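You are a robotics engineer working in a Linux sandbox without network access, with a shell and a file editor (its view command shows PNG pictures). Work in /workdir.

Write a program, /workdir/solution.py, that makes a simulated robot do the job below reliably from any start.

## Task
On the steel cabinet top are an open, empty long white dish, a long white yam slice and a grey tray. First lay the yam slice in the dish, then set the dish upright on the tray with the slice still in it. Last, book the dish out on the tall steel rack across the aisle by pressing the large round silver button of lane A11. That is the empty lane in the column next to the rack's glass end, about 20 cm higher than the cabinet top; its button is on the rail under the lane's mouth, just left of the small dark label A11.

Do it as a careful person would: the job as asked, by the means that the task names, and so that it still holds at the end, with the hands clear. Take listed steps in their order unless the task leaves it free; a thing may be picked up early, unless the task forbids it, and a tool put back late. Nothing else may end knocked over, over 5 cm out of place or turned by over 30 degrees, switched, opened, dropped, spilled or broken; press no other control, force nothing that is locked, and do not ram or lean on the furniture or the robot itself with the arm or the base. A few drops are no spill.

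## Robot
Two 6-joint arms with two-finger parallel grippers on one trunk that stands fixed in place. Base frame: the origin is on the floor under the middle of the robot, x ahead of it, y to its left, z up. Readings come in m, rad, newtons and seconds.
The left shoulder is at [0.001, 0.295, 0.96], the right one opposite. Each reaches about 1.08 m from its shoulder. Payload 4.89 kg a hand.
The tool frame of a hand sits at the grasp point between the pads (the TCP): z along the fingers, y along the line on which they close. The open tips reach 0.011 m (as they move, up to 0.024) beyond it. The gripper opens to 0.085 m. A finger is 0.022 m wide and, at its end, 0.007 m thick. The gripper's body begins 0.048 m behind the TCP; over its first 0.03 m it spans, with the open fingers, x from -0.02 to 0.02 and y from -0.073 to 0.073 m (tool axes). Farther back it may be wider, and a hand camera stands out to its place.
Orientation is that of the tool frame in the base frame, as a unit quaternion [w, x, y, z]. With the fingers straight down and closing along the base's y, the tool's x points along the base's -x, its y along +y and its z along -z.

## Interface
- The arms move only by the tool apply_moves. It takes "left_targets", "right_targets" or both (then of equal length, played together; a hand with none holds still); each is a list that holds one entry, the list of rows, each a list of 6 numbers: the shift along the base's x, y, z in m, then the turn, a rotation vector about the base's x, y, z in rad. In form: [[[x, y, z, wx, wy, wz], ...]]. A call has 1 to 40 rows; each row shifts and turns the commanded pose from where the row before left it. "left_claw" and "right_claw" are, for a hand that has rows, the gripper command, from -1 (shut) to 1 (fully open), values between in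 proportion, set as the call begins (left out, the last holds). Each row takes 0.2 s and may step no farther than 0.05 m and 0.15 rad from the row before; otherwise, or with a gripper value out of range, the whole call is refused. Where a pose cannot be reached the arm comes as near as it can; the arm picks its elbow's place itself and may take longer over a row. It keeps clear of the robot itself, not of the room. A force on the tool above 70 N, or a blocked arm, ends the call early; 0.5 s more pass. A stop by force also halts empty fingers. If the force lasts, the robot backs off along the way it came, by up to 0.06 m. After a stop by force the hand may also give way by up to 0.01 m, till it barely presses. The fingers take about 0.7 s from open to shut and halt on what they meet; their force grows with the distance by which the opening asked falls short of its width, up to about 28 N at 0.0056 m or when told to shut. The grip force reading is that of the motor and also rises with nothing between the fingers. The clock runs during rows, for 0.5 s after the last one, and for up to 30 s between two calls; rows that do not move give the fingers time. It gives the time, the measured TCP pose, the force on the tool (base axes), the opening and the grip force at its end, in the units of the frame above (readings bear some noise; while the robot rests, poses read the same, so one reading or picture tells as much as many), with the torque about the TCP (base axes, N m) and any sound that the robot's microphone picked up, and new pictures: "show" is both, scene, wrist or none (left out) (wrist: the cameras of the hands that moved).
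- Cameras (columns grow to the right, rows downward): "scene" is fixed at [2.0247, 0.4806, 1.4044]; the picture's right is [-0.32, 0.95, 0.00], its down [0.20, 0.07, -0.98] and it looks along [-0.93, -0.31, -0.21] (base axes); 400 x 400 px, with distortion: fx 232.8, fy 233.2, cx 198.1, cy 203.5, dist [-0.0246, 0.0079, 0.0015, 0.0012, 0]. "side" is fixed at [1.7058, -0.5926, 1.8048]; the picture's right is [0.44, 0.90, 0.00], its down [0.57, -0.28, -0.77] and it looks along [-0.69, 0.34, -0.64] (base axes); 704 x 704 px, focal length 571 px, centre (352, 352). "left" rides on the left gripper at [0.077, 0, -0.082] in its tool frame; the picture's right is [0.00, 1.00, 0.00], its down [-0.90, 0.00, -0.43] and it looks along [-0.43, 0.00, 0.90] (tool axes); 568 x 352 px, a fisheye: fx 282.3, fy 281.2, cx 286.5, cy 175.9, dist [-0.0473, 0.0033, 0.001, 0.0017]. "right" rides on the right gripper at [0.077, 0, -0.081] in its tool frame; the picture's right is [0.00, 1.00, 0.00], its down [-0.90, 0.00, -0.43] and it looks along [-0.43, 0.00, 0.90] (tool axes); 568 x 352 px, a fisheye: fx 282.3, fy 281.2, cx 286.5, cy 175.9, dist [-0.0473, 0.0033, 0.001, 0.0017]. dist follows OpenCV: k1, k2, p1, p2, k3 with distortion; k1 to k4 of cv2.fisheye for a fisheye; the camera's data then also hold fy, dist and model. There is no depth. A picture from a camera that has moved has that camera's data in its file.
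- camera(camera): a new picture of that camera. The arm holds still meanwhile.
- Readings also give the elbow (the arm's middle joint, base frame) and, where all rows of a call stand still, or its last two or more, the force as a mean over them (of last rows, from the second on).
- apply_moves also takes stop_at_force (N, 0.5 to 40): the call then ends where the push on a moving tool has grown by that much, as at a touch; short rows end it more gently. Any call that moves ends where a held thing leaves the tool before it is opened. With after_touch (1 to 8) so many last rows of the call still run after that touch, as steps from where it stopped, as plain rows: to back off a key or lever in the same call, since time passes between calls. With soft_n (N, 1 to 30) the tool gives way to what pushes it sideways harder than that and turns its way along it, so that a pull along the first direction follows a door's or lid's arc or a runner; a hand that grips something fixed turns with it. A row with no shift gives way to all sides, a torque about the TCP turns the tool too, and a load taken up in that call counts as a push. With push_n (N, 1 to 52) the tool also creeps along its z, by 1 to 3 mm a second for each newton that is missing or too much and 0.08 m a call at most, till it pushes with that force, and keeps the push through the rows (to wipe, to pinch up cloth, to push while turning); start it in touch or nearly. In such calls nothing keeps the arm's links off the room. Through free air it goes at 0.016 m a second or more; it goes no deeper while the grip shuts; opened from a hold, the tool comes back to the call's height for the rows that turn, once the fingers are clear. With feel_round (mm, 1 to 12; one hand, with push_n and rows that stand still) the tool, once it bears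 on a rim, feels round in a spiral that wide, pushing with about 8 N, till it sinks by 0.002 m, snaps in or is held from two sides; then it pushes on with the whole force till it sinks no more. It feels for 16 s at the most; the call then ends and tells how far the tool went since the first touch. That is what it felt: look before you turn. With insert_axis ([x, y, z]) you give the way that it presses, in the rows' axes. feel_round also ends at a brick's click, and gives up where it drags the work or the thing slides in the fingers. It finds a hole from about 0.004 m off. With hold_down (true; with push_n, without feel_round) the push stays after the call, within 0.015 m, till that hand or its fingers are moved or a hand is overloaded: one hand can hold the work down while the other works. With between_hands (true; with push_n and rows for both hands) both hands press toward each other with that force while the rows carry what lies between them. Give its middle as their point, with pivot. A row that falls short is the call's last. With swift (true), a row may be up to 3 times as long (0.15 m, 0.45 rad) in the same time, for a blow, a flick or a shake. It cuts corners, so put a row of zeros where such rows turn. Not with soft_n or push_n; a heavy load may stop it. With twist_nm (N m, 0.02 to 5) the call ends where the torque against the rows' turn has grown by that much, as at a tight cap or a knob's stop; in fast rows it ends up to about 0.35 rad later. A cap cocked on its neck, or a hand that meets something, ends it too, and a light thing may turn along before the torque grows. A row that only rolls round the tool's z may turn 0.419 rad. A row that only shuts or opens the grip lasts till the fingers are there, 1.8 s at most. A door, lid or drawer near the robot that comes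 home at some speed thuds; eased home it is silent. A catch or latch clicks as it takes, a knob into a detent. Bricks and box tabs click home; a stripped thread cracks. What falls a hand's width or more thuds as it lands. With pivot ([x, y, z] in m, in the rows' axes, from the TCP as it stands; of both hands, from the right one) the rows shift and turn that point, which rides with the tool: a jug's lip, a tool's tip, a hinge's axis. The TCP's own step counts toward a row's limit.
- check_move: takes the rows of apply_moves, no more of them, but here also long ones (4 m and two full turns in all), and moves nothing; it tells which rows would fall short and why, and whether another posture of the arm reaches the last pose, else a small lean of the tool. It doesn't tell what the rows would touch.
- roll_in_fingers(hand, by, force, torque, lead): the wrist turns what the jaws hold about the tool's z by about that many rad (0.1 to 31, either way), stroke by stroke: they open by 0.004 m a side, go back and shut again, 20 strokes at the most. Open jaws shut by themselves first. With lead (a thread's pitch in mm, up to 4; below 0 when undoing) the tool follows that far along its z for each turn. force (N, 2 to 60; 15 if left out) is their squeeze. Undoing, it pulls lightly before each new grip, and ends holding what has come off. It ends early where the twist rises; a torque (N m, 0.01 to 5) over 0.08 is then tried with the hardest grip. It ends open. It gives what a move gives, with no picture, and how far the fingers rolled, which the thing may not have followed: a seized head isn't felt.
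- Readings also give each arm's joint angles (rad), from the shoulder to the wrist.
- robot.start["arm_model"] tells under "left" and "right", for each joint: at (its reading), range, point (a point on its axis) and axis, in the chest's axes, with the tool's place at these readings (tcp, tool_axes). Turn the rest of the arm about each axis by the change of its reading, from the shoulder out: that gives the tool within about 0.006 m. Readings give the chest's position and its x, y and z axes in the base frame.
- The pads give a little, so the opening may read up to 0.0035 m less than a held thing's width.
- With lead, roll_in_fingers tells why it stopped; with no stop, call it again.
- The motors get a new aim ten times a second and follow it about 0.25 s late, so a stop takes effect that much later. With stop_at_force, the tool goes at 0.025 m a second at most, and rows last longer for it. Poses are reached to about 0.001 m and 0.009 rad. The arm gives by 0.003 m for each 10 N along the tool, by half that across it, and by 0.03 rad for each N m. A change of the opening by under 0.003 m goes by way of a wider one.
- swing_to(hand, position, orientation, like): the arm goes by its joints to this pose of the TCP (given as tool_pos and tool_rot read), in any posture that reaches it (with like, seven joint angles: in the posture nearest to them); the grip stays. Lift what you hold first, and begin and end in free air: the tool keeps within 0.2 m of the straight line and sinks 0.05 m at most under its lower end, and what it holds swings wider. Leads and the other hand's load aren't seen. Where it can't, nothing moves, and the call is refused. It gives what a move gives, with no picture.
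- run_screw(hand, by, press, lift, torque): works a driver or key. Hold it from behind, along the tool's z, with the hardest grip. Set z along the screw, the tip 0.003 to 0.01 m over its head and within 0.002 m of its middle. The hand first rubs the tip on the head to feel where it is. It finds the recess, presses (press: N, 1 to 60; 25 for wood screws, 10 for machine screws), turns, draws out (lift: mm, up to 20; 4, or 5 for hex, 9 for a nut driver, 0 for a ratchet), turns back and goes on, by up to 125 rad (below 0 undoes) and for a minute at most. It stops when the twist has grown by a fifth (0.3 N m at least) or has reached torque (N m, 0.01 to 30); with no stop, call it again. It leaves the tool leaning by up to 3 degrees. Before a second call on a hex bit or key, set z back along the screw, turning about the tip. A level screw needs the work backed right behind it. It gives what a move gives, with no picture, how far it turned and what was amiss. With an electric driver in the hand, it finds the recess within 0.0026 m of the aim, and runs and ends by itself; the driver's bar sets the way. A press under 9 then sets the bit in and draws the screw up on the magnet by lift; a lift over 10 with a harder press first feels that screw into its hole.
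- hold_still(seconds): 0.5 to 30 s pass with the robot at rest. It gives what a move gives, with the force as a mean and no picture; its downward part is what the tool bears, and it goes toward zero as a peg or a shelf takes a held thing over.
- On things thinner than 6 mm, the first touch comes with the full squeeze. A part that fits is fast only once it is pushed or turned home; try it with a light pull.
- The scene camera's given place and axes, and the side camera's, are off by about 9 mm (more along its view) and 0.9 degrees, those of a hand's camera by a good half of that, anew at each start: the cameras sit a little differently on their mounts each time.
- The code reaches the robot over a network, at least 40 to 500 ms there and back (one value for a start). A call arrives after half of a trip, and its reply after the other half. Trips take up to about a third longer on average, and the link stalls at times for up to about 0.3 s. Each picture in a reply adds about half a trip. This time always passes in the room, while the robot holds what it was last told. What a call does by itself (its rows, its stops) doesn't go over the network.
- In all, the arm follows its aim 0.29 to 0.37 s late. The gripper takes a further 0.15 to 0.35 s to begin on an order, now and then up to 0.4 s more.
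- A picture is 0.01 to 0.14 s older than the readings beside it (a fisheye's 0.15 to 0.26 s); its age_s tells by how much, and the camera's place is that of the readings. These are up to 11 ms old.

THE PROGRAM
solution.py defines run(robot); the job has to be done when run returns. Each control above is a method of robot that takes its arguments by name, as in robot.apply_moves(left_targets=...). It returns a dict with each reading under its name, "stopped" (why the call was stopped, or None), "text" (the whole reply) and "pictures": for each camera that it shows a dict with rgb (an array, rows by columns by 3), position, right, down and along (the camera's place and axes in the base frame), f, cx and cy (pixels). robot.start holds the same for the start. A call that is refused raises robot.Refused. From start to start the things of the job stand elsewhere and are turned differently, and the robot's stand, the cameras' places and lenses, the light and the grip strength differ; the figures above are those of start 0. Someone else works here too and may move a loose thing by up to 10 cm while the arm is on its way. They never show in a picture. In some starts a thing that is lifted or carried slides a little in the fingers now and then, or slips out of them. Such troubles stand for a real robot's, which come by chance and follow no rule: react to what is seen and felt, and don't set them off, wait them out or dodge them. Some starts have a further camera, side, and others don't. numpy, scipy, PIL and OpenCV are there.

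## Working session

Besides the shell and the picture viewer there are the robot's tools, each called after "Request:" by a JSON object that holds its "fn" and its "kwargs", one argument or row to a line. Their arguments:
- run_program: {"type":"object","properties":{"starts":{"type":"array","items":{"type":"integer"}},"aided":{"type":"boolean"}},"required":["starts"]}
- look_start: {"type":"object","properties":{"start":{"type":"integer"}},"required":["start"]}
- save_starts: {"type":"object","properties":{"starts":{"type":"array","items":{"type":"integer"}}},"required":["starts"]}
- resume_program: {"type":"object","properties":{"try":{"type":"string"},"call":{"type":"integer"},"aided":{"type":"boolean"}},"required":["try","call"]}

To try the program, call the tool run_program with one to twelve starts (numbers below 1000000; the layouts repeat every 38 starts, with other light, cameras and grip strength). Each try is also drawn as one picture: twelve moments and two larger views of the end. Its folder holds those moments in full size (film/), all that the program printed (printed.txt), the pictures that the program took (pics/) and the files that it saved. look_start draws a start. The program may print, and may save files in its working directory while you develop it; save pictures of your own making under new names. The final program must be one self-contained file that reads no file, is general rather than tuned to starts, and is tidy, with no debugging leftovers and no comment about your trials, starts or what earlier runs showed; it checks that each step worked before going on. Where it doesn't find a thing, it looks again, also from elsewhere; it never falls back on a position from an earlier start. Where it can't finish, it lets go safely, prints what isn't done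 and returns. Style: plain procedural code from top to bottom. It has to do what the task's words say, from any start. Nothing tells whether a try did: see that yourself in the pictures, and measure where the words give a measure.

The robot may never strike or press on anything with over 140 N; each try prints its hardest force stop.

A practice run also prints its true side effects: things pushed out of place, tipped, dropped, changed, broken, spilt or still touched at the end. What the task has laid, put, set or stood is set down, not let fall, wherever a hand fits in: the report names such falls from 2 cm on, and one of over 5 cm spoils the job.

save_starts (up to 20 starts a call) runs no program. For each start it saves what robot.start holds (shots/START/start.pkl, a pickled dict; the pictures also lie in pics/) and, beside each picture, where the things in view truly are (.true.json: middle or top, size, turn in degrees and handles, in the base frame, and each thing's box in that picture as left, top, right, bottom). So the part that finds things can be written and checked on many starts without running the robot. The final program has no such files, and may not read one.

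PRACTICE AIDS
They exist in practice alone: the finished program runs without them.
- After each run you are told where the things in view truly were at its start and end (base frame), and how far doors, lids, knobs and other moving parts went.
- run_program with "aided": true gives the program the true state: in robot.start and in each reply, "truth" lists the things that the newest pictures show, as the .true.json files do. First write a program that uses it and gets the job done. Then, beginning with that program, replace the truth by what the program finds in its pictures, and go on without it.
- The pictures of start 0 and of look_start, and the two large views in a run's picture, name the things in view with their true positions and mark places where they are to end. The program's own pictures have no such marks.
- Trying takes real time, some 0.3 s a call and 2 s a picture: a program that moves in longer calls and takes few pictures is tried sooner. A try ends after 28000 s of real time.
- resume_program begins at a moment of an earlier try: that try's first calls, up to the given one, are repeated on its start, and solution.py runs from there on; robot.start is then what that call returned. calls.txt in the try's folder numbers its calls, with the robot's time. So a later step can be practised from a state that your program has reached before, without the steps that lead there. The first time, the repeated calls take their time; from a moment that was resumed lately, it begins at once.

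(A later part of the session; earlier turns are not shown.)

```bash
    local = carried(np.linalg.inv(job[name]), points)
    return np.max(np.abs(local[..., :2]) - np.array(SIZE[name][:2]) / 2, axis=-1)


def settled(job, name, pose):
    """The pose laid flat on what is under it: the cabinet top, the tray or the dish."""
    ground = frame(TOP * UP)
    for under in MAY_LIE_ON[name]:
        if outside(job, under, pose[:3, 3]) < 0:
            ground = job[under] @ frame(FLOOR_THICKNESS * UP)
    local = np.linalg.inv(ground) @ pose
    return ground @ frame(local[:3, 3] * [1, 1, 0], euler(heading(local)))


def on_a_rim(job, name, pose):
    """Whether the thing, in that pose, would lie across the rim of the dish or the tray."""
    gaps = [outside(job, under, carried(pose, FOOT[name])) for under in MAY_LIE_ON[name]]
    return any(gap.min() < -0.006 < gap.max() for gap in gaps)


def park(job):
    """Brings the right hand well above the cabinet top."""
    return go(job, "right", frame([0.5, -0.5, 1.3], pointing(0.0)), FULL_OPENING)


def survey(job, names):
    """Sweeps the right hand's camera over all that the arm reaches and notes roughly where the named things are."""
    for _ in range(3):
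        views, turn = [], next(job["sweeps"])
        for azimuth, radius, height, pitch in ((10, 0.38, 1.33, 5), (-28, 0.38, 1.33, 5), (-65, 0.38, 1.33, 5),
                                               (-40, 0.62, 1.27, 10), (-5, 0.65, 1.25, 15)):
            yaw = np.radians(azimuth + turn)
            place = SHOULDER["right"] * [1, 1, 0] + [radius * np.cos(yaw), radius * np.sin(yaw), height]
            if go(job, "right", frame(place, pointing(yaw, np.radians(pitch))), FULL_OPENING):
                views.append(snap(job, "right"))
        if views and calibrate(job, "right", views):
            for name in names:
                job[name] = search(views, name, np.array([0.65, -0.55, TOP]), 0.56)[0]
            return
    raise Stuck("the right hand's camera gives no good view of the cabinet top")


def look_at(job, target, distance, aside):
    """A view of the target from above, aside by that share of the distance; None where the arm cannot give one."""
    dx, dy, _ = target - SHOULDER["right"]
    rotations = pointing(np.arctan2(dy, dx), np.radians([0, 10, 20, 30, 40, -10, -20]))
    goals = camera_at(target - distance * rotations @ [-0.25, aside, 0.97], rotations)
    goals = goals[in_reach("right", goals, 0.01) & (goals[:, 2, 3] > TOP + 0.12)]
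    if go(job, "right", goals, FULL_OPENING) or (park(job) and go(job, "right", goals)):
        return snap(job, "right")
    return None


def shows_well(view, name, pose):
    return (visible(view, carried(pose, OUTLINE[name][:, :3])).mean() > 0.95
            and np.linalg.norm(view["camera"][:3, 3] - pose[:3, 3]) < 0.36)


def look_closely(job, name, views):
    """Measures the thing near its last known place, adding views from both sides until the fit is clear."""
    own = []
    for aside in (0.0, 0.35, -0.35):
        centre = settled(job, name, job[name])[:3, 3]
        if not own and views and shows_well(views[-1], name, job[name]):
            view = views[-1]
        else:
            view = look_at(job, centre, 0.4 if name == "tray" else 0.32, aside)
        if view is None:
            continue
        own.append(view)
        views.append(view)
        pose, support, seen = fit = refined(own, name, settled(job, name, search(own, name, centre, 0.2)[0]))
        if quality(fit) > 0.5:
            job[name] = pose
        if support > 0.78 and seen > 0.8 and not on_a_rim(job, name, pose):
            return True
    if not own:
        return False
    if MAY_LIE_ON[name]:
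        tilted = search_tilted(own, name, centre, 0.2)
        if quality(tilted) > quality(fit) + (0.0 if on_a_rim(job, name, pose) else 0.2):
            pose, support, seen = tilted
    found = support > 0.6 and seen > 0.7
    if found:
        job[name] = pose
    return found


def locate(job, name, views):
    """Finds the thing where it was last, or else anywhere on the cabinet top."""
    if look_closely(job, name, views):
        return
    for _ in range(3):
        survey(job, [name])
        views.clear()
        if look_closely(job, name, views):
            return
    raise Stuck(f"the {name} was not found")


def still_there(job, view, name):
    """Checks from close by that the thing has stayed where it was seen; where enough of it shows, sharpens its pose.

    After a doubt the thing is looked for afresh, so a second doubt at the same place is put down to the light."""
    spread = NEARLY_KNOWN if tilt_of(job[name]) < 0.02 else ROUGHLY_KNOWN
    pose, support, seen = refined([view], name, job[name], spread, (12, 8, 5, 3, 3))
    change = np.linalg.inv(job[name]) @ pose
    if support > 0.55 and seen > 0.05 and np.linalg.norm(change[:2, 3]) < 0.01 and abs(heading(change)) < 0.06:
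        if seen > 0.2:
            job[name] = pose
        return True
    doubted_before = np.linalg.norm(job[name][:2, 3] - job["doubted"].get(name, np.inf)) < 0.006
    job["doubted"][name] = job[name][:2, 3]
    return doubted_before


def slice_in_dish(job):
    inside = np.linalg.inv(job["dish"]) @ job["slice"]
    return np.all(np.abs(inside[:3, 3]) < [0.05, 0.02, 0.016]) and abs(inside[1, 0]) < 0.3 and tilt_of(inside) < 0.2


def dish_on_tray(job):
    on_tray = np.linalg.inv(job["tray"]) @ job["dish"]
    return np.all(np.abs(carried(on_tray, FOOT["dish"])) < [0.173, 0.117, 0.013]) and tilt_of(on_tray) < 0.07


# ---------------------------------------------------------------- choosing grips and spots

def slice_grips(job):
    """Tool poses across the slice's width, in its frame, with their costs; the fingers keep off the dish's wall."""
    flip, pitch, roll, along = grid([0, np.pi], np.radians([0, -10, 10, -20, 20, -30, 30]),
                                    np.radians([0, -6, 6, -12, 12]), [0, -0.02, 0.02, -0.04, 0.04])
    rotations = pointing(flip, pitch, roll)
    tips = 0.006 + 0.011 * np.abs(np.sin(pitch)) + 0.035 * np.abs(np.sin(roll))
    grips = frame(np.c_[along, 0 * along, tips] - 0.02 * rotations[:, :, 2], rotations)
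    corners = grid([-0.011, 0.011], [-0.04, -0.031, 0.031, 0.04], [0.018], [1])
    fingers = (job["slice"] @ grips @ corners)[:, :3].transpose(0, 2, 1)
    below_rim = job["dish"][2, 3] + SIZE["dish"][2] - fingers[..., 2]
    in_wall = np.minimum(0.007 - np.abs(outside(job, "dish", fingers) + 0.003), below_rim).max(axis=1)
    cost = np.abs(pitch) + 3 * np.abs(roll) + 12 * np.abs(along) + 150 * np.maximum(in_wall, 0)
    camera_clear = (grips @ np.r_[CAMERA, 1])[:, 2] > 0.065
    return grips[camera_clear], cost[camera_clear]


def dish_grips(job):
    """Tool poses that pinch the middle of a long wall, in the dish's frame, with their costs."""
    side, flip, pitch = grid([0, np.pi], [0, np.pi], np.radians([0, -8, 8, -16, 16, -24, 24, -32, 32, -40, 40]))
    wall = frame(np.zeros(3), euler(side)) @ frame([0, -0.0462, SIZE["dish"][2]], euler(0, 0, WALL_LEAN))
    rotations = pointing(flip, pitch)
    grips = wall @ frame(-0.010 * UP - 0.013 * rotations[:, :, 2], rotations)
    crowding = np.sign(grips[:, 1, 3]) * (np.linalg.inv(job["dish"]) @ job["slice"])[1, 3]
    camera_clear = (grips @ np.r_[CAMERA, 1])[:, 2] > 0.072
    return grips[camera_clear], (0.8 * np.abs(pitch) + 25 * crowding)[camera_clear]


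def spots_for(name):
    """The poses in which the thing may be set down, in the frame of its destination, with their costs."""
    if name == "slice":
        return frame(FLOOR_THICKNESS * UP, euler(np.array([0, np.pi]))), np.zeros(2)
    shares = [0, -0.5, 0.5, -0.8, 0.8, -1, 1]
    end, angle, along, across = grid([0, np.pi], np.radians([0, -10, 10, -20, 20, -28, 28]), shares, shares)
    cos, sin = np.abs(np.cos(angle)), np.abs(np.sin(angle))
    room = np.c_[0.157 - 0.1325 * cos - 0.034 * sin, 0.097 - 0.1325 * sin - 0.034 * cos]
    offset = np.c_[along, across] * room
    cost = 0.5 * np.abs(angle) + np.sum(0.004 / (0.012 + room - np.abs(offset)), axis=1)
    return frame(np.c_[offset, np.full(len(end), FLOOR_THICKNESS)], euler(end + angle)), cost


def workable(poses, spare):
    """Whether the right arm reaches the poses, also raised and drawn back."""
    return (in_reach("right", poses, spare) & in_reach("right", shifted(poses, 0.04 * UP), spare / 2)
            & in_reach("right", backed(poses, 0.06), spare / 2))


def plan(job, name, grips, grip_cost):
    """The cheapest pair of a grip and a spot that the arm can do, with reach to spare if possible; or None."""
    spots, spot_cost = spots_for(name)
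    pick, place = job[name] @ grips[:, None], job[DESTINATION[name]] @ spots @ grips[:, None]
    first_spin, (span, _, spin) = arm_angles("right", pick)[2], arm_angles("right", place)
    cost = (grip_cost[:, None] + spot_cost + 0.03 * np.abs(first_spin) + 0.04 * np.abs(spin - first_spin)
            + 8 * np.maximum(0, span - 0.78) + 2 * np.maximum(0, pick[..., 2, 2] + 0.87))
    camera_clear = (pick @ np.r_[CAMERA, 1])[..., 2] > TOP + 0.065
    for spare in (0.002, 0.0):
        possible = workable(place, spare) & (job["held"] == name or workable(pick, 2 * spare) & camera_clear)
        if possible.any():
            grip, spot = np.unravel_index(np.argmin(np.where(possible, cost, np.inf)), cost.shape)
            return grips[grip], spots[spot]
    return None


# ---------------------------------------------------------------- picking up and setting down

# The least slide in the fingers that the camera tells reliably: along x, y, z and about them.
LEAST_SLIDE = {"slice": (0.006, np.inf, 0.005, np.inf, 0.085, np.inf),
               "dish": (np.inf, 0.004, 0.005, 0.06, 0.03, np.inf)}


def fingers_empty(job):
    return job["now"]["right_opening"] < 0.002


def holds(job, name):
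    """Whether the gripped thing is still between the fingers; its pose follows the tool."""
    job["held"] = None if fingers_empty(job) else name
    job[name] = tool_pose(job, "right") @ np.linalg.inv(job["grip"])
    return job["held"] is not None


def back_off(job, opening):
    """Sets the fingers to that opening and draws them back clear of the things."""
    job["held"] = None
    pause(job, "right", 5, opening)
    slide(job, "right", -0.05 * tool_pose(job, "right")[:3, 2], 0.01)


def unmoved(job, name):
    """Looks whether the thing, and the slice in it, still lies where it was seen."""
    view = snap(job, "right")
    return still_there(job, view, name) and (name == "slice" or still_there(job, view, "slice"))


def pick_up(job, name):
    """Grips the thing and lifts it to carrying height; False where it has to be looked for again."""
    grips, costs = slice_grips(job) if name == "slice" else dish_grips(job)
    for failed in job["failed"][name]:
        costs = costs + 0.5 * (np.abs(grips - failed).max(axis=(1, 2)) < 0.001)
    planned = plan(job, name, grips, costs)
    if planned is None:
        raise Stuck(f"the arm cannot reach to bring the {name} to the {DESTINATION[name]}")
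    grip = planned[0]
    opening = 0.015 if name == "dish" else 0.061 if outside(job, "dish", job["slice"][:3, 3]) < 0.05 else 0.07
    if not go(job, "right", backed(job[name] @ grip, 0.06), FULL_OPENING if name == "slice" else opening):
        job["failed"][name].append(grip)
        return False
    if not unmoved(job, name):
        return False
    goal = job[name] @ grip
    if go(job, "right", backed(goal, 0.04), opening) and pause(job, "right"):
        go(job, "right", goal, touch=5, step=0.005)
    if np.linalg.norm((tool_pose(job, "right") - goal)[:3, 3]) < 0.011:
        pause(job, "right", 1, 0.0)
        narrowest, widest = GRIPPED_WIDTH[name]
        if unmoved(job, name) and narrowest < job["now"]["right_opening"] < widest:
            job["held"], job["grip"] = name, np.linalg.inv(job[name]) @ tool_pose(job, "right")
            lowest = carried(job[name], FOOT[name])[:, 2].min()
            slide(job, "right", max(TOP + CARRY_HEIGHT[name] - lowest, 0.015) * UP, 0.01)
            return holds(job, name)
    job["failed"][name].append(grip)
    back_off(job, opening)
    return False


def check_hold(job, name):
    """A view with the thing in hand, from which its grip is corrected for any slide."""
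    view = snap(job, "right")
    if holds(job, name):
        change, support = slide_in_hand(view, name, job[name])
        if support > 0.7:
            job[name] = nudged(job[name], change * (np.abs(change) > LEAST_SLIDE[name]))
            job["grip"] = np.linalg.inv(job[name]) @ view["tool"]
        view["blockers"].append((name, job[name]))
    return view


def carry_to(job, name, pose):
    """Carries the held thing to just above the pose; True where it arrives.

    The slice travels aslant to its final heading, as it would roll off a rim that ran along under it."""
    stops = [shifted(pose, (CARRY_HEIGHT[name] - FLOOR_THICKNESS) * UP)]
    if name == "slice" and np.linalg.norm((pose - job[name])[:2, 3]) > 0.02:
        turn = wrapped(heading(job[name]) - heading(pose))
        aslant = nudged(stops[0], [0, 0, 0, 0, 0, np.copysign(np.clip(abs(turn), 1.0, 2.1), turn)])
        stops = [frame(np.r_[job[name][:2, 3], aslant[2, 3]], aslant[:3, :3]), aslant] + stops
    for stop in stops:
        arrived = go(job, "right", stop @ job["grip"], step=0.02, turn=0.1, pivot=np.linalg.inv(job["grip"])[:3, 3])
        if not holds(job, name):
            return False
    return arrived


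def find_destination(job, name):
    """Looks for a destination that has been moved, by carrying the held thing to and fro over its last place."""
    target, middle, views = DESTINATION[name], tool_pose(job, "right"), []
    for along, across in ((-0.12, 0), (0, 0.07), (0.12, 0), (0, -0.07)):
        shift = euler(heading(middle)) @ [along, across, 0]
        if holds(job, name) and go(job, "right", shifted(middle, np.outer([1, 0.6, 0.3], shift)), step=0.02):
            views.append(check_hold(job, name))
    if not (holds(job, name) and views):
        return False
    pose, support, seen = search(views, target, job[target][:3, 3], 0.12)
    found = support > 0.6 and seen > 0.4
    if found:
        job[target] = pose
    return found


def lower(job, name, depth):
    """Lowers the held thing until it bears, by depth at most, and tells how far it went."""
    height = tool_pose(job, "right")[2, 3]
    slide(job, "right", -depth * UP, 0.003, touch=4 if name == "slice" else 6)
    return height - tool_pose(job, "right")[2, 3]


def release(job, name):
    if holds(job, name):
        back_off(job, job["now"]["right_opening"] + (0.007 if name == "slice" else 0.01))


def set_down(job, name, pose):
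    """Lowers the held thing into the pose and lets go; where it bears too early, it is lifted again."""
    if carry_to(job, name, pose):
        gap = job[name][2, 3] - pose[2, 3]
        sunk = lower(job, name, gap + 0.01)
        if sunk > gap - 0.011:
            release(job, name)
        else:
            slide(job, "right", sunk * UP, 0.01)


def let_go(job):
    """Sets down whatever the right hand holds, right where it is."""
    name = job["held"]
    if name and holds(job, name):
        lower(job, name, job[name][2, 3] - TOP + 0.01)
        release(job, name)


def deliver(job, name):
    """Brings the held thing to its destination; where that fails, it goes back to where it came from."""
    target = DESTINATION[name]
    origin = frame(np.r_[job[name][:2, 3], TOP + FLOOR_THICKNESS], euler(heading(job[name])))
    check_hold(job, name)
    for _ in range(4):
        planned = job["held"] and plan(job, name, job["grip"][None], np.zeros(1))
        if not (planned and carry_to(job, name, job[target] @ planned[1])):
            break
        view = check_hold(job, name)
        if job["held"] and still_there(job, view, target):
            set_down(job, name, job[target] @ planned[1])
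        if not (job["held"] and find_destination(job, name)):
            break
    if job["held"]:
        carry_to(job, name, origin)
        let_go(job)


def fill_and_serve(job):
    """Brings the slice into the dish and the dish onto the tray, looking before and after each move."""
    survey(job, SIZE)
    for _ in range(14):
        views = []
        locate(job, "dish", views)
        locate(job, "slice", views)
        name, job["done"] = "slice", 0
        if slice_in_dish(job):
            name, job["done"] = "dish", 1
            locate(job, "tray", views)
            if dish_on_tray(job):
                job["done"] = 2
                park(job)
                return
        if pick_up(job, name):
            deliver(job, name)
        if fingers_empty(job):
            back_off(job, 0.0)
        if name == "dish":
            job["slice"] = job["dish"]
    raise Stuck(f"the {name} would not stay where it belongs")
E
cat > src/40_rack.py <<'E'


# ---------------------------------------------------------------- finding lane A11

LABEL_CELL = 0.0004


def wall_frame(position, yaw):
    """A frame on an upright face that is seen looking along yaw: x to the right, y down, z into the face."""
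    return frame(position, euler(yaw) @ np.array([[0.0, 0, 1], [-1, 0, 0], [0, -1, 0]]))


def rail_response(views, rays, ranges):
    """By ray, range and phase in height: how well level edges there fall into step with the rails' pitch."""
    phases, rail_count, slopes = 35, 7, np.linspace(-2.5, 2.5, 2501)
    heights = LANE_LEVEL + RAIL_PITCH * ((np.arange(rail_count * phases + 1) - 0.5) / phases - rail_count / 2)
    edges, count = 0.0, 0.0
    for view in views:
        eye = view["camera"][:3, 3]
        fan = eye + rays[:, None] + slopes[:, None] * UP
        at = np.clip(np.searchsorted(slopes, (heights - eye[2]) / ranges[:, None]), 0, len(slopes) - 1)
        step = np.abs(np.diff(sample(view["image"][..., 1], project(view, fan))[:, at]))
        seen = visible(view, fan)[:, at[:, 1:]]
        step = step / (step + 10.0)
        step -= np.sum(step * seen, axis=-1, keepdims=True) / np.maximum(seen.sum(axis=-1, keepdims=True), 1)
        edges += (step * seen).reshape(len(rays), len(ranges), rail_count, phases).sum(axis=2)
        count += seen.sum(axis=-1) / phases
    half = round(RAIL_HEIGHT / 2 / RAIL_PITCH * phases)
    both_edges = (np.roll(edges, half, axis=-1) + np.roll(edges, -half, axis=-1)) / 2
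    return both_edges / np.maximum(count, rail_count)[..., None]


def rack_corner(views):
    """The left end of the rack's front at the lane's level, from views above one another, or None.

    The front is the upright plane with the most rails on it; its end is where they leave off."""
    bearings, ranges = np.radians(np.arange(-60, 140, 1.5)), np.geomspace(0.25, 1.3, 110)
    rays = np.c_[np.cos(bearings), np.sin(bearings), 0 * bearings]
    rails, planes = rail_response(views, rays, ranges), []
    for yaw, distance in grid(np.radians(np.arange(130)), ranges[ranges < 0.9]).T:
        reach = distance / np.maximum(np.cos(bearings - yaw), 0.01)
        hits = np.flatnonzero(reach < ranges[-1])
        cells = np.searchsorted(np.sqrt(ranges[1:] * ranges[:-1]), reach[hits])
        scores = np.sum(rails[hits, cells] * np.abs(rails[hits, cells]), axis=0)
        planes.append((scores.max(), np.argmax(scores), yaw, hits, cells))
    score, phase, yaw, hits, cells = max(planes, key=lambda plane: plane[0])
    if score < 0.2:
        return None
    along = maximum_filter(rails, (1, 5, 3), mode="wrap")[hits, cells, phase]
    end = np.argmax(np.cumsum(along - 0.22 * np.percentile(along, 95)))
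    return wall_frame(np.r_[views[0]["camera"][:2, 3], LANE_LEVEL] + ranges[cells[end]] * rays[hits[end]], yaw)


def label_template():
    """The label A11 with a strip of rail round it, drawn from its strokes in mm."""
    letter = [[[-8.3, 3.1], [-5.9, -3.1], [-5.5, -3.1], [-3.0, 3.1]], [[-7.3, 0.9], [-4.0, 0.9]]]
    digit = np.array([[-1.1, -2.2], [0.85, -3.1], [0.85, 2.8], [-1.0, 2.8], [2.8, 2.8]])
    strokes = [np.round(np.array(stroke) * 10 + [134, 82]).astype(np.int32)
               for stroke in letter + [digit, digit + [5.55, 0]]]
    drawing = np.full((164, 268), 255, np.uint8)
    drawing[19:145, 18:250] = 0
    cv2.polylines(drawing, strokes, False, 255, 13)
    return cv2.resize(cv2.GaussianBlur(drawing.astype(np.float32), (0, 0), 5.5), (67, 41), interpolation=cv2.INTER_AREA)


def find_label(view, wall, reach):
    """Where A11 reads best within reach of the wall frame's origin, and how well its worst character matches."""
    template, grey, matches = label_template(), view["picture"]["rgb"].mean(axis=-1, dtype=np.float32), []
    columns, rows = np.round(np.array(reach) / LABEL_CELL).astype(int)
    x, y = np.meshgrid(np.arange(-columns - 33, columns + 34), np.arange(-rows - 20, rows + 21))
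    eye = view["camera"][:3, 3]
    for scale in np.geomspace(0.8, 1.2, 14):
        points = carried(wall, np.stack([x, y, 0 * x], axis=-1) * LABEL_CELL / scale)
        flat = sample(grey, project(view, points))
        scores = cv2.matchTemplate(flat, template, cv2.TM_CCOEFF_NORMED) + 0.05
        for left, right in ((9, 29), (28, 43), (42, 58)):
            character = cv2.matchTemplate(flat[9:-9, left:right - 67], template[9:-9, left:right], cv2.TM_CCOEFF_NORMED)
            scores = np.minimum(scores, cv2.dilate(character, np.ones((2, 2))))
        row, column = np.unravel_index(np.argmax(scores), scores.shape)
        place = eye + scale * (points[row + 20, column + 33] - eye)
        matches.append((frame(place, wall[:3, :3]), scores[row, column]))
    return max(matches, key=lambda match: match[1])


def face(job, wall, distance):
    """A view of the wall frame's origin from that distance in front of it, or None."""
    yaw, pitch, spin = grid(np.radians([0, -12, -24, -36]), np.radians([90, 78, 66]), np.radians([0, -45, -90, 45]))
    sight = pointing(np.arctan2(wall[1, 2], wall[0, 2]) + yaw, pitch) @ euler(spin)
    goals = camera_at(wall[:3, 3] - distance * sight[:, :, 2], sight @ euler(0, 0.3))
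    _, swing, wrist_spin = arm_angles("left", goals)
    cost = np.abs(yaw) + np.abs(pitch - np.pi / 2) + 0.15 * np.abs(wrist_spin) + 3 * np.maximum(0, swing - 0.85)
    return snap(job, "left") if go(job, "left", goals[np.argsort(cost)], FULL_OPENING, touch=10) else None


def find_lane(job):
    """The frame of the label A11: the rack is found from afar, then its rail is read from the end inward."""
    for place, distance in (([0.42, 0.25], 0.26), ([0.46, 0.15], 0.22), ([0.36, 0.2], 0.24)):
        views = []
        for height, azimuth in ((1.36, -5), (1.36, 60), (1.28, 60), (1.28, -5)):
            rotations = pointing(np.radians(azimuth), np.radians([50, 42]))
            if go(job, "left", camera_at(np.r_[place, height], rotations), FULL_OPENING):
                views.append(snap(job, "left"))
        corner = rack_corner(views) if views and calibrate(job, "left", views) else None
        if corner is None:
            continue
        for along in (0.1, 0.32, -0.12):
            wall = corner @ frame([along, 0, 0])
            view = face(job, wall, distance)
            if view is not None:
                label, match = find_label(view, wall, (0.15, 0.05))
                if match > 0.83:
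                    return label
    raise Stuck("the label of lane A11 was not found")


# ---------------------------------------------------------------- pressing its button

def sight_crossing(eyes, points):
    """The point on the second sight line that comes nearest to the first one."""
    first, second = unit(np.subtract(points, eyes))
    shares = np.linalg.lstsq(np.c_[first, -second], eyes[1] - eyes[0], rcond=None)[0]
    return eyes[1] + shares[1] * second


def aim_at_button(job, label):
    """Brings the fingers before the button; gives the label's frame as measured from two sides, or None."""
    first = face(job, label, 0.2)
    if first is None:
        return None
    label, match = find_label(first, label, (0.02, 0.02))
    inward = label[:3, 2]
    yaw, pitch, spin = grid(np.radians([0, -8, -16]), np.radians([90, 82, 74]), np.radians([0, -45, -90, 45]))
    rotations = pointing(np.arctan2(inward[1], inward[0]) + yaw, pitch) @ euler(spin)
    touching = backed(frame(carried(label, LABEL_TO_BUTTON), rotations), SHUT_TIPS)
    _, swing, wrist_spin = arm_angles("left", touching)
    cost = np.abs(yaw) + np.abs(pitch - np.pi / 2) + 0.1 * np.abs(wrist_spin) + 3 * np.maximum(0, swing - 1.0)
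    touching = touching[np.argsort(cost)]
    touching = touching[in_reach("left", shifted(touching, 0.025 * inward))]
    if match < 0.83 or not go(job, "left", shifted(touching, -0.04 * inward), touch=10):
        return None
    second = snap(job, "left")
    again, match = find_label(second, label, (0.025, 0.025))
    place = sight_crossing([first["camera"][:3, 3], second["camera"][:3, 3]], [label[:3, 3], again[:3, 3]])
    if match < 0.8 or np.linalg.norm(place - label[:3, 3]) > 0.03:
        return None
    return frame(place, label[:3, :3])


def press_button(job, label):
    """Pushes the shut fingertips onto the button in small steps until it is home; True where it gave way."""
    inward = label[:3, 2]
    touching = backed(frame(carried(label, LABEL_TO_BUTTON), tool_pose(job, "left")[:3, :3]), SHUT_TIPS)
    pause(job, "left", 1, 0.0)
    if not go(job, "left", shifted(touching, -0.012 * inward), touch=3, step=0.004):
        return False
    pause(job, "left", 3)
    free, clicked, depths = np.array(job["now"]["left_contact_force"]), False, []
    for _ in range(26):
        play(job, "left", [[*(0.0012 * inward), 0.0, 0.0, 0.0]] + [STAND_STILL] * 3)
        push = (free - job["now"]["left_contact_force"]) @ inward
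        clicked |= "click" in str(job["now"].get("heard"))
        if push > 1.5:
            depths.append(job["now"]["left_tool_pos"] @ inward)
        if push > 7.0:
            return clicked or depths[-1] - depths[0] > 0.003
    return clicked


def book_out(job):
    """Presses the button of lane A11, measuring it anew where it does not give way."""
    label = find_lane(job)
    for _ in range(3):
        measured = aim_at_button(job, label)
        pressed = measured is not None and press_button(job, measured)
        slide(job, "left", -0.08 * label[:3, 2], 0.01)
        if pressed:
            return
    raise Stuck("the button did not give way")


# ---------------------------------------------------------------- the job

def run(robot):
    steps = ["the slice is not in the dish", "the dish is not on the tray", "lane A11 is not booked out"]
    job = {"robot": robot, "now": robot.start, "mount": {"left": np.eye(4), "right": np.eye(4)}, "held": None,
           "sweeps": itertools.cycle([0, 9, -9]), "doubted": {}, "failed": {"slice": [], "dish": []}, "done": 0}
    try:
        fill_and_serve(job)
        book_out(job)
        print("Done: the slice is in the dish, the dish is on the tray and lane A11 is booked out.")
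    except (Stuck, robot.Refused) as trouble:
        let_go(job)
        print(f"Not done ({trouble}):", "; ".join(steps[job["done"]:]))
E
python3 - <<'E'
s=open('/workdir/hook.py').read()
s=s.replace("def _play(r,job,hand,rows,opening=None,**o):","def _play(r,job,hand,rows,*a,**o):")
s=s.replace("job_log('mount',r[0],r[1]*1000)","job_log('mount',r[1],r[0]*1000)")
s=s.replace("_wrap('in_hand'","_wrap('slide_in_hand'")
s=s.replace("lambda r,job,name,g,c,s: job_log('plan',name,s,","lambda r,job,name,g,c: job_log('plan',name,")
s=s.replace("_wrap('rack_corner',","_wrap('rail_response',lambda r,*a: job_log('rails',r.max()))\n_wrap('rack_corner',")
open('/workdir/hook.py','w').write(s)
s=open('/workdir/dev.py').read()
s=s.replace("def job_log(*a): pass\n",'''def job_log(*a): pass
def make_view(picture, reading, hand):
    camera = frame(picture["position"], np.array([picture["right"], picture["down"], picture["along"]]).T)
    return {"picture": picture, "camera": camera, "tool": tool_pose({"now": reading}, hand), "opening": reading[hand + "_opening"], "blockers": [], "image": cv2.GaussianBlur(picture["rgb"].astype(np.float32), (0, 0), 0.7)}
''').replace("in ('start','survey','rack far')])[1]","in ('start','survey','rack far')])[0]")
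open('/workdir/dev.py','w').write(s)
E
mv src/aided.py src_old/aided2.py; ./build.sh; awk 'length>120{print FILENAME": "FNR": "length}' src/*.py; python3 -m pyflakes solution.py 2>&1 | head
cat > t.py <<'E'
exec(open('dev.py').read()); exec(open('layouts.py').read())
G={}; exec(open('src/40_rack.py').read().replace("    if score < 0.2","    G['s']=score\n    if score < 0.2"))
for f in sorted(glob.glob('runs/008*')):
    V=load(f); F=[v for v in V if v['tag']=='find_lane']; B=true_button(V); c=rack_corner(F); d=np.linalg.inv(B)@c
    v=[v for v in V if v['tag']=='face'][0]; l,m=find_label(v,c@frame([0.1,0,0]),(0.15,0.05))
    print(f[5:],(d[:3,3]*1000).round(),np.degrees(d[0,2]).round(1),round(G['s'],2),(np.linalg.inv(B)@l)[:3,3]*1000,m)
for k in range(38):
    job=layout(k); job['held']=None
    p=plan(job,'slice',*slice_grips(job)); job['slice']=job['dish']@p[1]; q=plan(job,'dish',*dish_grips(job))
    print(k,np.degrees(np.arccos(-q[0][2,2])).round(),(q[1][:2,3]*1000).round(),end='; ')
E
OMP_NUM_THREADS=1 python3 t.py
```

```text
1036 solution.py
python3.13: No module named pyflakes
008_start100 [-120.    9.    9.] 1.0 0.44 [ 45.79   6.18 -10.48] 0.9536936
008_start101 [-71.   9.  10.] 0.0 0.58 [42.13 -0.2   0.87] 0.91955054
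008_start112 [-54.   9.  24.] 1.0 0.28 [45.38  0.09  6.  ] 0.93893653
008_start76 [-57.   9.  28.] 2.0 0.47 [48.5   0.54 14.96] 0.9433921
008_start84 [-69.   9.  19.] 1.0 0.7 [47.33 -0.28  0.4 ] 0.9209622
008_start93 [-49.   9.   7.] -1.0 0.62 [47.74 -0.21  7.91] 0.92866313
0 36.0 [-12.   0.]; 1 18.0 [  0. -32.]; 2 24.0 [  0. -32.]; 3 18.0 [0. 0.]; 4 20.0 [-12.   0.]; 5 18.0 [  0. -32.]; 6 18.0 [0. 0.]; 7 18.0 [0. 0.]; 8 30.0 [0. 0.]; 9 18.0 [ 0. 32.]; 10 18.0 [0. 0.]; 11 18.0 [0. 0.]; 12 18.0 [  0. -50.]; 13 18.0 [0. 0.]; 14 18.0 [ 0. 32.]; 15 18.0 [ 0. 32.]; 16 18.0 [ 0. 32.]; 17 30.0 [-10.   0.]; 18 20.0 [0. 0.]; 19 18.0 [  0. -32.]; 20 18.0 [ 12. -50.]; 21 18.0 [ 0. 32.]; 22 18.0 [0. 0.]; 23 18.0 [0. 0.]; 24 36.0 [-10.   0.]; 25 30.0 [  0. -32.]; 26 18.0 [0. 0.]; 27 20.0 [12. 32.]; 28 18.0 [0. 0.]; 29 30.0 [12.  0.]; 30 18.0 [  0. -32.]; 31 18.0 [0. 0.]; 32 18.0 [0. 0.]; 33 18.0 [ 0. 32.]; 34 18.0 [0. 0.]; 35 18.0 [  0. -32.]; 36 18.0 [0. 0.]; 37 18.0 [0. 0.]; 
```

```bash
cd /workdir && ls && cat build.sh && wc -l src/*.py solution.py && cat src/10_base.py
```

```text
build.sh
dev.py
ex1.py
ex2.py
ex3.py
f.sh
fault.py
hook.py
layouts.py
lib0.py
mount_true.pkl
pics
runs
sheet.py
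shots
solution.py
src
src_old
start0
t.py
tab.py
v
vis0.py
#!/bin/bash
cd /workdir; cat src/[0-9]*.py > solution.py; [ "$1" = dev ] && cat hook.py >> solution.py; python3 -c "import solution" && wc -l solution.py
   196 src/10_base.py
   273 src/20_vision.py
   374 src/30_table.py
   193 src/40_rack.py
  1036 solution.py
  2072 total
"""Lays the yam slice in the dish, sets the dish on the tray and presses the button of lane A11.

The right arm works on the cabinet top, the left one at the rack; each sees with its own hand camera.
Poses are 4 x 4 matrices in the base frame. A thing's frame is in the middle of its underside, x along its length.
The dict "job" carries the robot, its newest readings and what is known of the things.
"""
import itertools

import cv2
import numpy as np
from scipy.ndimage import maximum_filter
from scipy.spatial.transform import Rotation

UP = np.array([0.0, 0.0, 1.0])
STAND_STILL = [0.0] * 6

# The robot. SHOULDER is where an arm's first two axes meet; CAMERA is in the tool's frame.
SHOULDER = {"left": np.array([0.06, 0.42, 0.96]), "right": np.array([0.06, -0.42, 0.96])}
UPPER_ARM, FOREARM, WRIST_OFFSET, WRIST_LINK, HAND_LENGTH = 0.425, 0.392, 0.134, 0.1, 0.242
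FULL_OPENING, SHUT_TIPS = 0.085, 0.024
CAMERA = np.array([0.077, 0.0, -0.082])

# The cabinet top and the things on it.
TOP = 0.94
SIZE = {"slice": (0.186, 0.051, 0.024), "dish": (0.295, 0.098, 0.036), "tray": (0.38, 0.27, 0.02)}
FLOOR_THICKNESS, WALL_LEAN = 0.004, 0.315
DESTINATION = {"slice": "dish", "dish": "tray"}
MAY_LIE_ON = {"slice": ("tray", "dish"), "dish": ("tray",), "tray": ()}
GRIPPED_WIDTH = {"slice": (0.036, 0.056), "dish": (0.0025, 0.009)}
CARRY_HEIGHT = {"slice": 0.047, "dish": 0.04}

# The rack. LABEL_TO_BUTTON leads from a label's middle to its button's face: right, down, inward.
LANE_LEVEL, RAIL_PITCH, RAIL_HEIGHT = TOP + 0.2, 0.105, 0.02
LABEL_TO_BUTTON = np.array([-0.0475, 0.001, -0.0175])


class Stuck(Exception):
    """The job cannot go on."""


# ---------------------------------------------------------------- geometry

def euler(yaw, pitch=0.0, roll=0.0):
    angles = np.stack(np.broadcast_arrays(yaw, pitch, roll), axis=-1)
    return Rotation.from_euler("ZYX", angles).as_matrix()


def pointing(yaw, pitch=0.0, roll=0.0):
    """The tool's rotation with the fingers down, then raised by pitch toward the direction yaw."""
    return euler(yaw, -np.asarray(pitch), roll) @ np.diag([-1.0, 1.0, -1.0])


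def frame(position, rotation=np.eye(3)):
    position = np.asarray(position, float)
    pose = np.zeros(np.broadcast_shapes(position.shape[:-1], rotation.shape[:-2]) + (4, 4))
    pose[..., :3, :3], pose[..., :3, 3], pose[..., 3, 3] = rotation, position, 1.0
    return pose


def shifted(pose, shift):
    """The pose shifted along the base's axes."""
    return frame(pose[..., :3, 3] + shift, pose[..., :3, :3])


def nudged(pose, change):
    """The pose shifted along and turned about its own axes."""
    return pose @ frame(change[:3], Rotation.from_rotvec(change[3:]).as_matrix())


def backed(pose, distance):
    """The tool pose drawn back along its fingers."""
    return shifted(pose, -distance * pose[..., :3, 2])


def carried(pose, points):
    """Points of the pose's frame in the base frame."""
    return np.asarray(points) @ pose[:3, :3].T + pose[:3, 3]


def heading(pose):
    return np.arctan2(pose[1, 0], pose[0, 0])


def tilt_of(pose):
    return np.arccos(np.clip(pose[2, 2], -1, 1))


def wrapped(angle):
    return (angle + np.pi) % (2 * np.pi) - np.pi


def unit(vectors):
    return vectors / (np.linalg.norm(vectors, axis=-1, keepdims=True) + 1e-12)


def grid(*values):
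    """All combinations of the values, one row for each argument."""
    return np.array(list(itertools.product(*values)), float).T


# ---------------------------------------------------------------- moving an arm

def arm_angles(hand, poses):
    """How far the arm is stretched at these tool poses, and the angles of its last two joints from mid-range."""
    side = 1.0 if hand == "right" else -1.0
    along = poses[..., :3, 2]
    wrist = poses[..., :3, 3] - HAND_LENGTH * along - SHOULDER[hand]
    radius = np.maximum(np.hypot(wrist[..., 0], wrist[..., 1]), WRIST_OFFSET)
    bearing = np.arctan2(wrist[..., 1], wrist[..., 0]) - side * np.arcsin(WRIST_OFFSET / radius)
    ahead = np.stack([np.cos(bearing), np.sin(bearing), 0 * bearing], axis=-1)
    across = np.cross(UP, ahead)
    link = unit(np.cross(along, across))
    end = wrist - WRIST_LINK * link
    span = np.hypot(np.sum(end * ahead, axis=-1), end[..., 2])
    swing = -side * np.arcsin(np.clip(np.sum(along * across, axis=-1), -1, 1))
    spin = side * np.arctan2(np.sum(link * poses[..., :3, 1], axis=-1), -np.sum(link * poses[..., :3, 0], axis=-1))
    return span, swing, spin


def in_reach(hand, poses, spare=0.0):
    span, swing, spin = arm_angles(hand, poses)
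    return ((span < UPPER_ARM + FOREARM - 0.002 - spare) & (span > 0.22)
            & (np.abs(swing) < 1.2) & (np.abs(spin) < 3.02 - 5 * spare))


def tool_pose(job, hand):
    w, x, y, z = job["now"][hand + "_tool_rot"]
    return frame(job["now"][hand + "_tool_pos"], Rotation.from_quat([x, y, z, w]).as_matrix())


def path_between(hand, start, goal, step=0.04, turn=0.12, pivot=np.zeros(3)):
    """Tool poses that take the pivot straight to the goal, turning whichever way the wrist allows; or None."""
    _, _, z, w = Rotation.from_matrix(goal[:3, :3] @ start[:3, :3].T).as_quat()
    short = wrapped(2 * np.arctan2(z, w))
    first, last = carried(start, pivot), carried(goal, pivot)
    for yaw in (short, short - np.copysign(2 * np.pi, short)):
        lean = Rotation.from_matrix(euler(-yaw) @ goal[:3, :3] @ start[:3, :3].T).as_rotvec()
        angle = abs(yaw) + np.linalg.norm(lean)
        length = np.linalg.norm(last - first) + angle * np.linalg.norm(pivot)
        count = int(np.ceil(max(length / step, angle / turn, 1)))
        share = np.arange(count + 1) / count
        if count > 2:
            share = np.r_[0, 0.3 / count, share[1:-1], 1 - 0.3 / count, 1]
        rotations = euler(share * yaw) @ Rotation.from_rotvec(np.outer(share, lean)).as_matrix() @ start[:3, :3]
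        path = frame(first + np.outer(share, last - first) - rotations @ pivot, rotations)
        spin = arm_angles(hand, path)[2]
        if in_reach(hand, path[2:]).all() and np.abs(np.diff(spin)).max() < 1.5:
            return path
    return None


def rows_of(path):
    turns = Rotation.from_matrix(path[1:, :3, :3] @ path[:-1, :3, :3].transpose(0, 2, 1)).as_rotvec()
    return np.c_[np.diff(path[:, :3, 3], axis=0), turns].tolist()


def way_to(job, hand, goals, **pace):
    """A path to the first of the goals that the arm can follow without meeting the robot, or None."""
    goals = np.reshape(goals, (-1, 4, 4))
    for goal in goals[in_reach(hand, goals)][:30]:
        path = path_between(hand, tool_pose(job, hand), goal, **pace)
        if path is None:
            continue
        probes = np.unique(np.linspace(0, len(path) - 1, min(len(path), 41)).round().astype(int))
        if "fall short" not in job["robot"].check_move(**{hand + "_targets": [rows_of(path[probes])]})["text"]:
            return path
    return None


def play(job, hand, rows, opening=None, touch=None, **options):
    """Plays the rows, stopping at a push of touch newtons; True where they all ran."""
    if opening is not None:
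        options[hand + "_claw"] = 2 * min(opening / FULL_OPENING, 1.0) - 1
    if touch is not None:
        options["stop_at_force"] = touch
    for first in range(0, len(rows), 40):
        job["now"] = job["robot"].apply_moves(**{hand + "_targets": [rows[first:first + 40]]}, **options)
        if job["now"]["stopped"]:
            return False
    return True


def go(job, hand, goals, opening=None, touch=None, **pace):
    """Goes to the first of the goals that has a free way; True where it arrives."""
    path = way_to(job, hand, goals, **pace)
    return path is not None and play(job, hand, rows_of(path), opening, touch)


def slide(job, hand, shift, step, touch=None):
    """A short straight move."""
    count = int(np.linalg.norm(shift) / step) + 1
    return play(job, hand, [[*(shift / count), 0.0, 0.0, 0.0]] * count, touch=touch)


def pause(job, hand, rows=2, opening=None):
    return play(job, hand, [STAND_STILL] * rows, opening)
```

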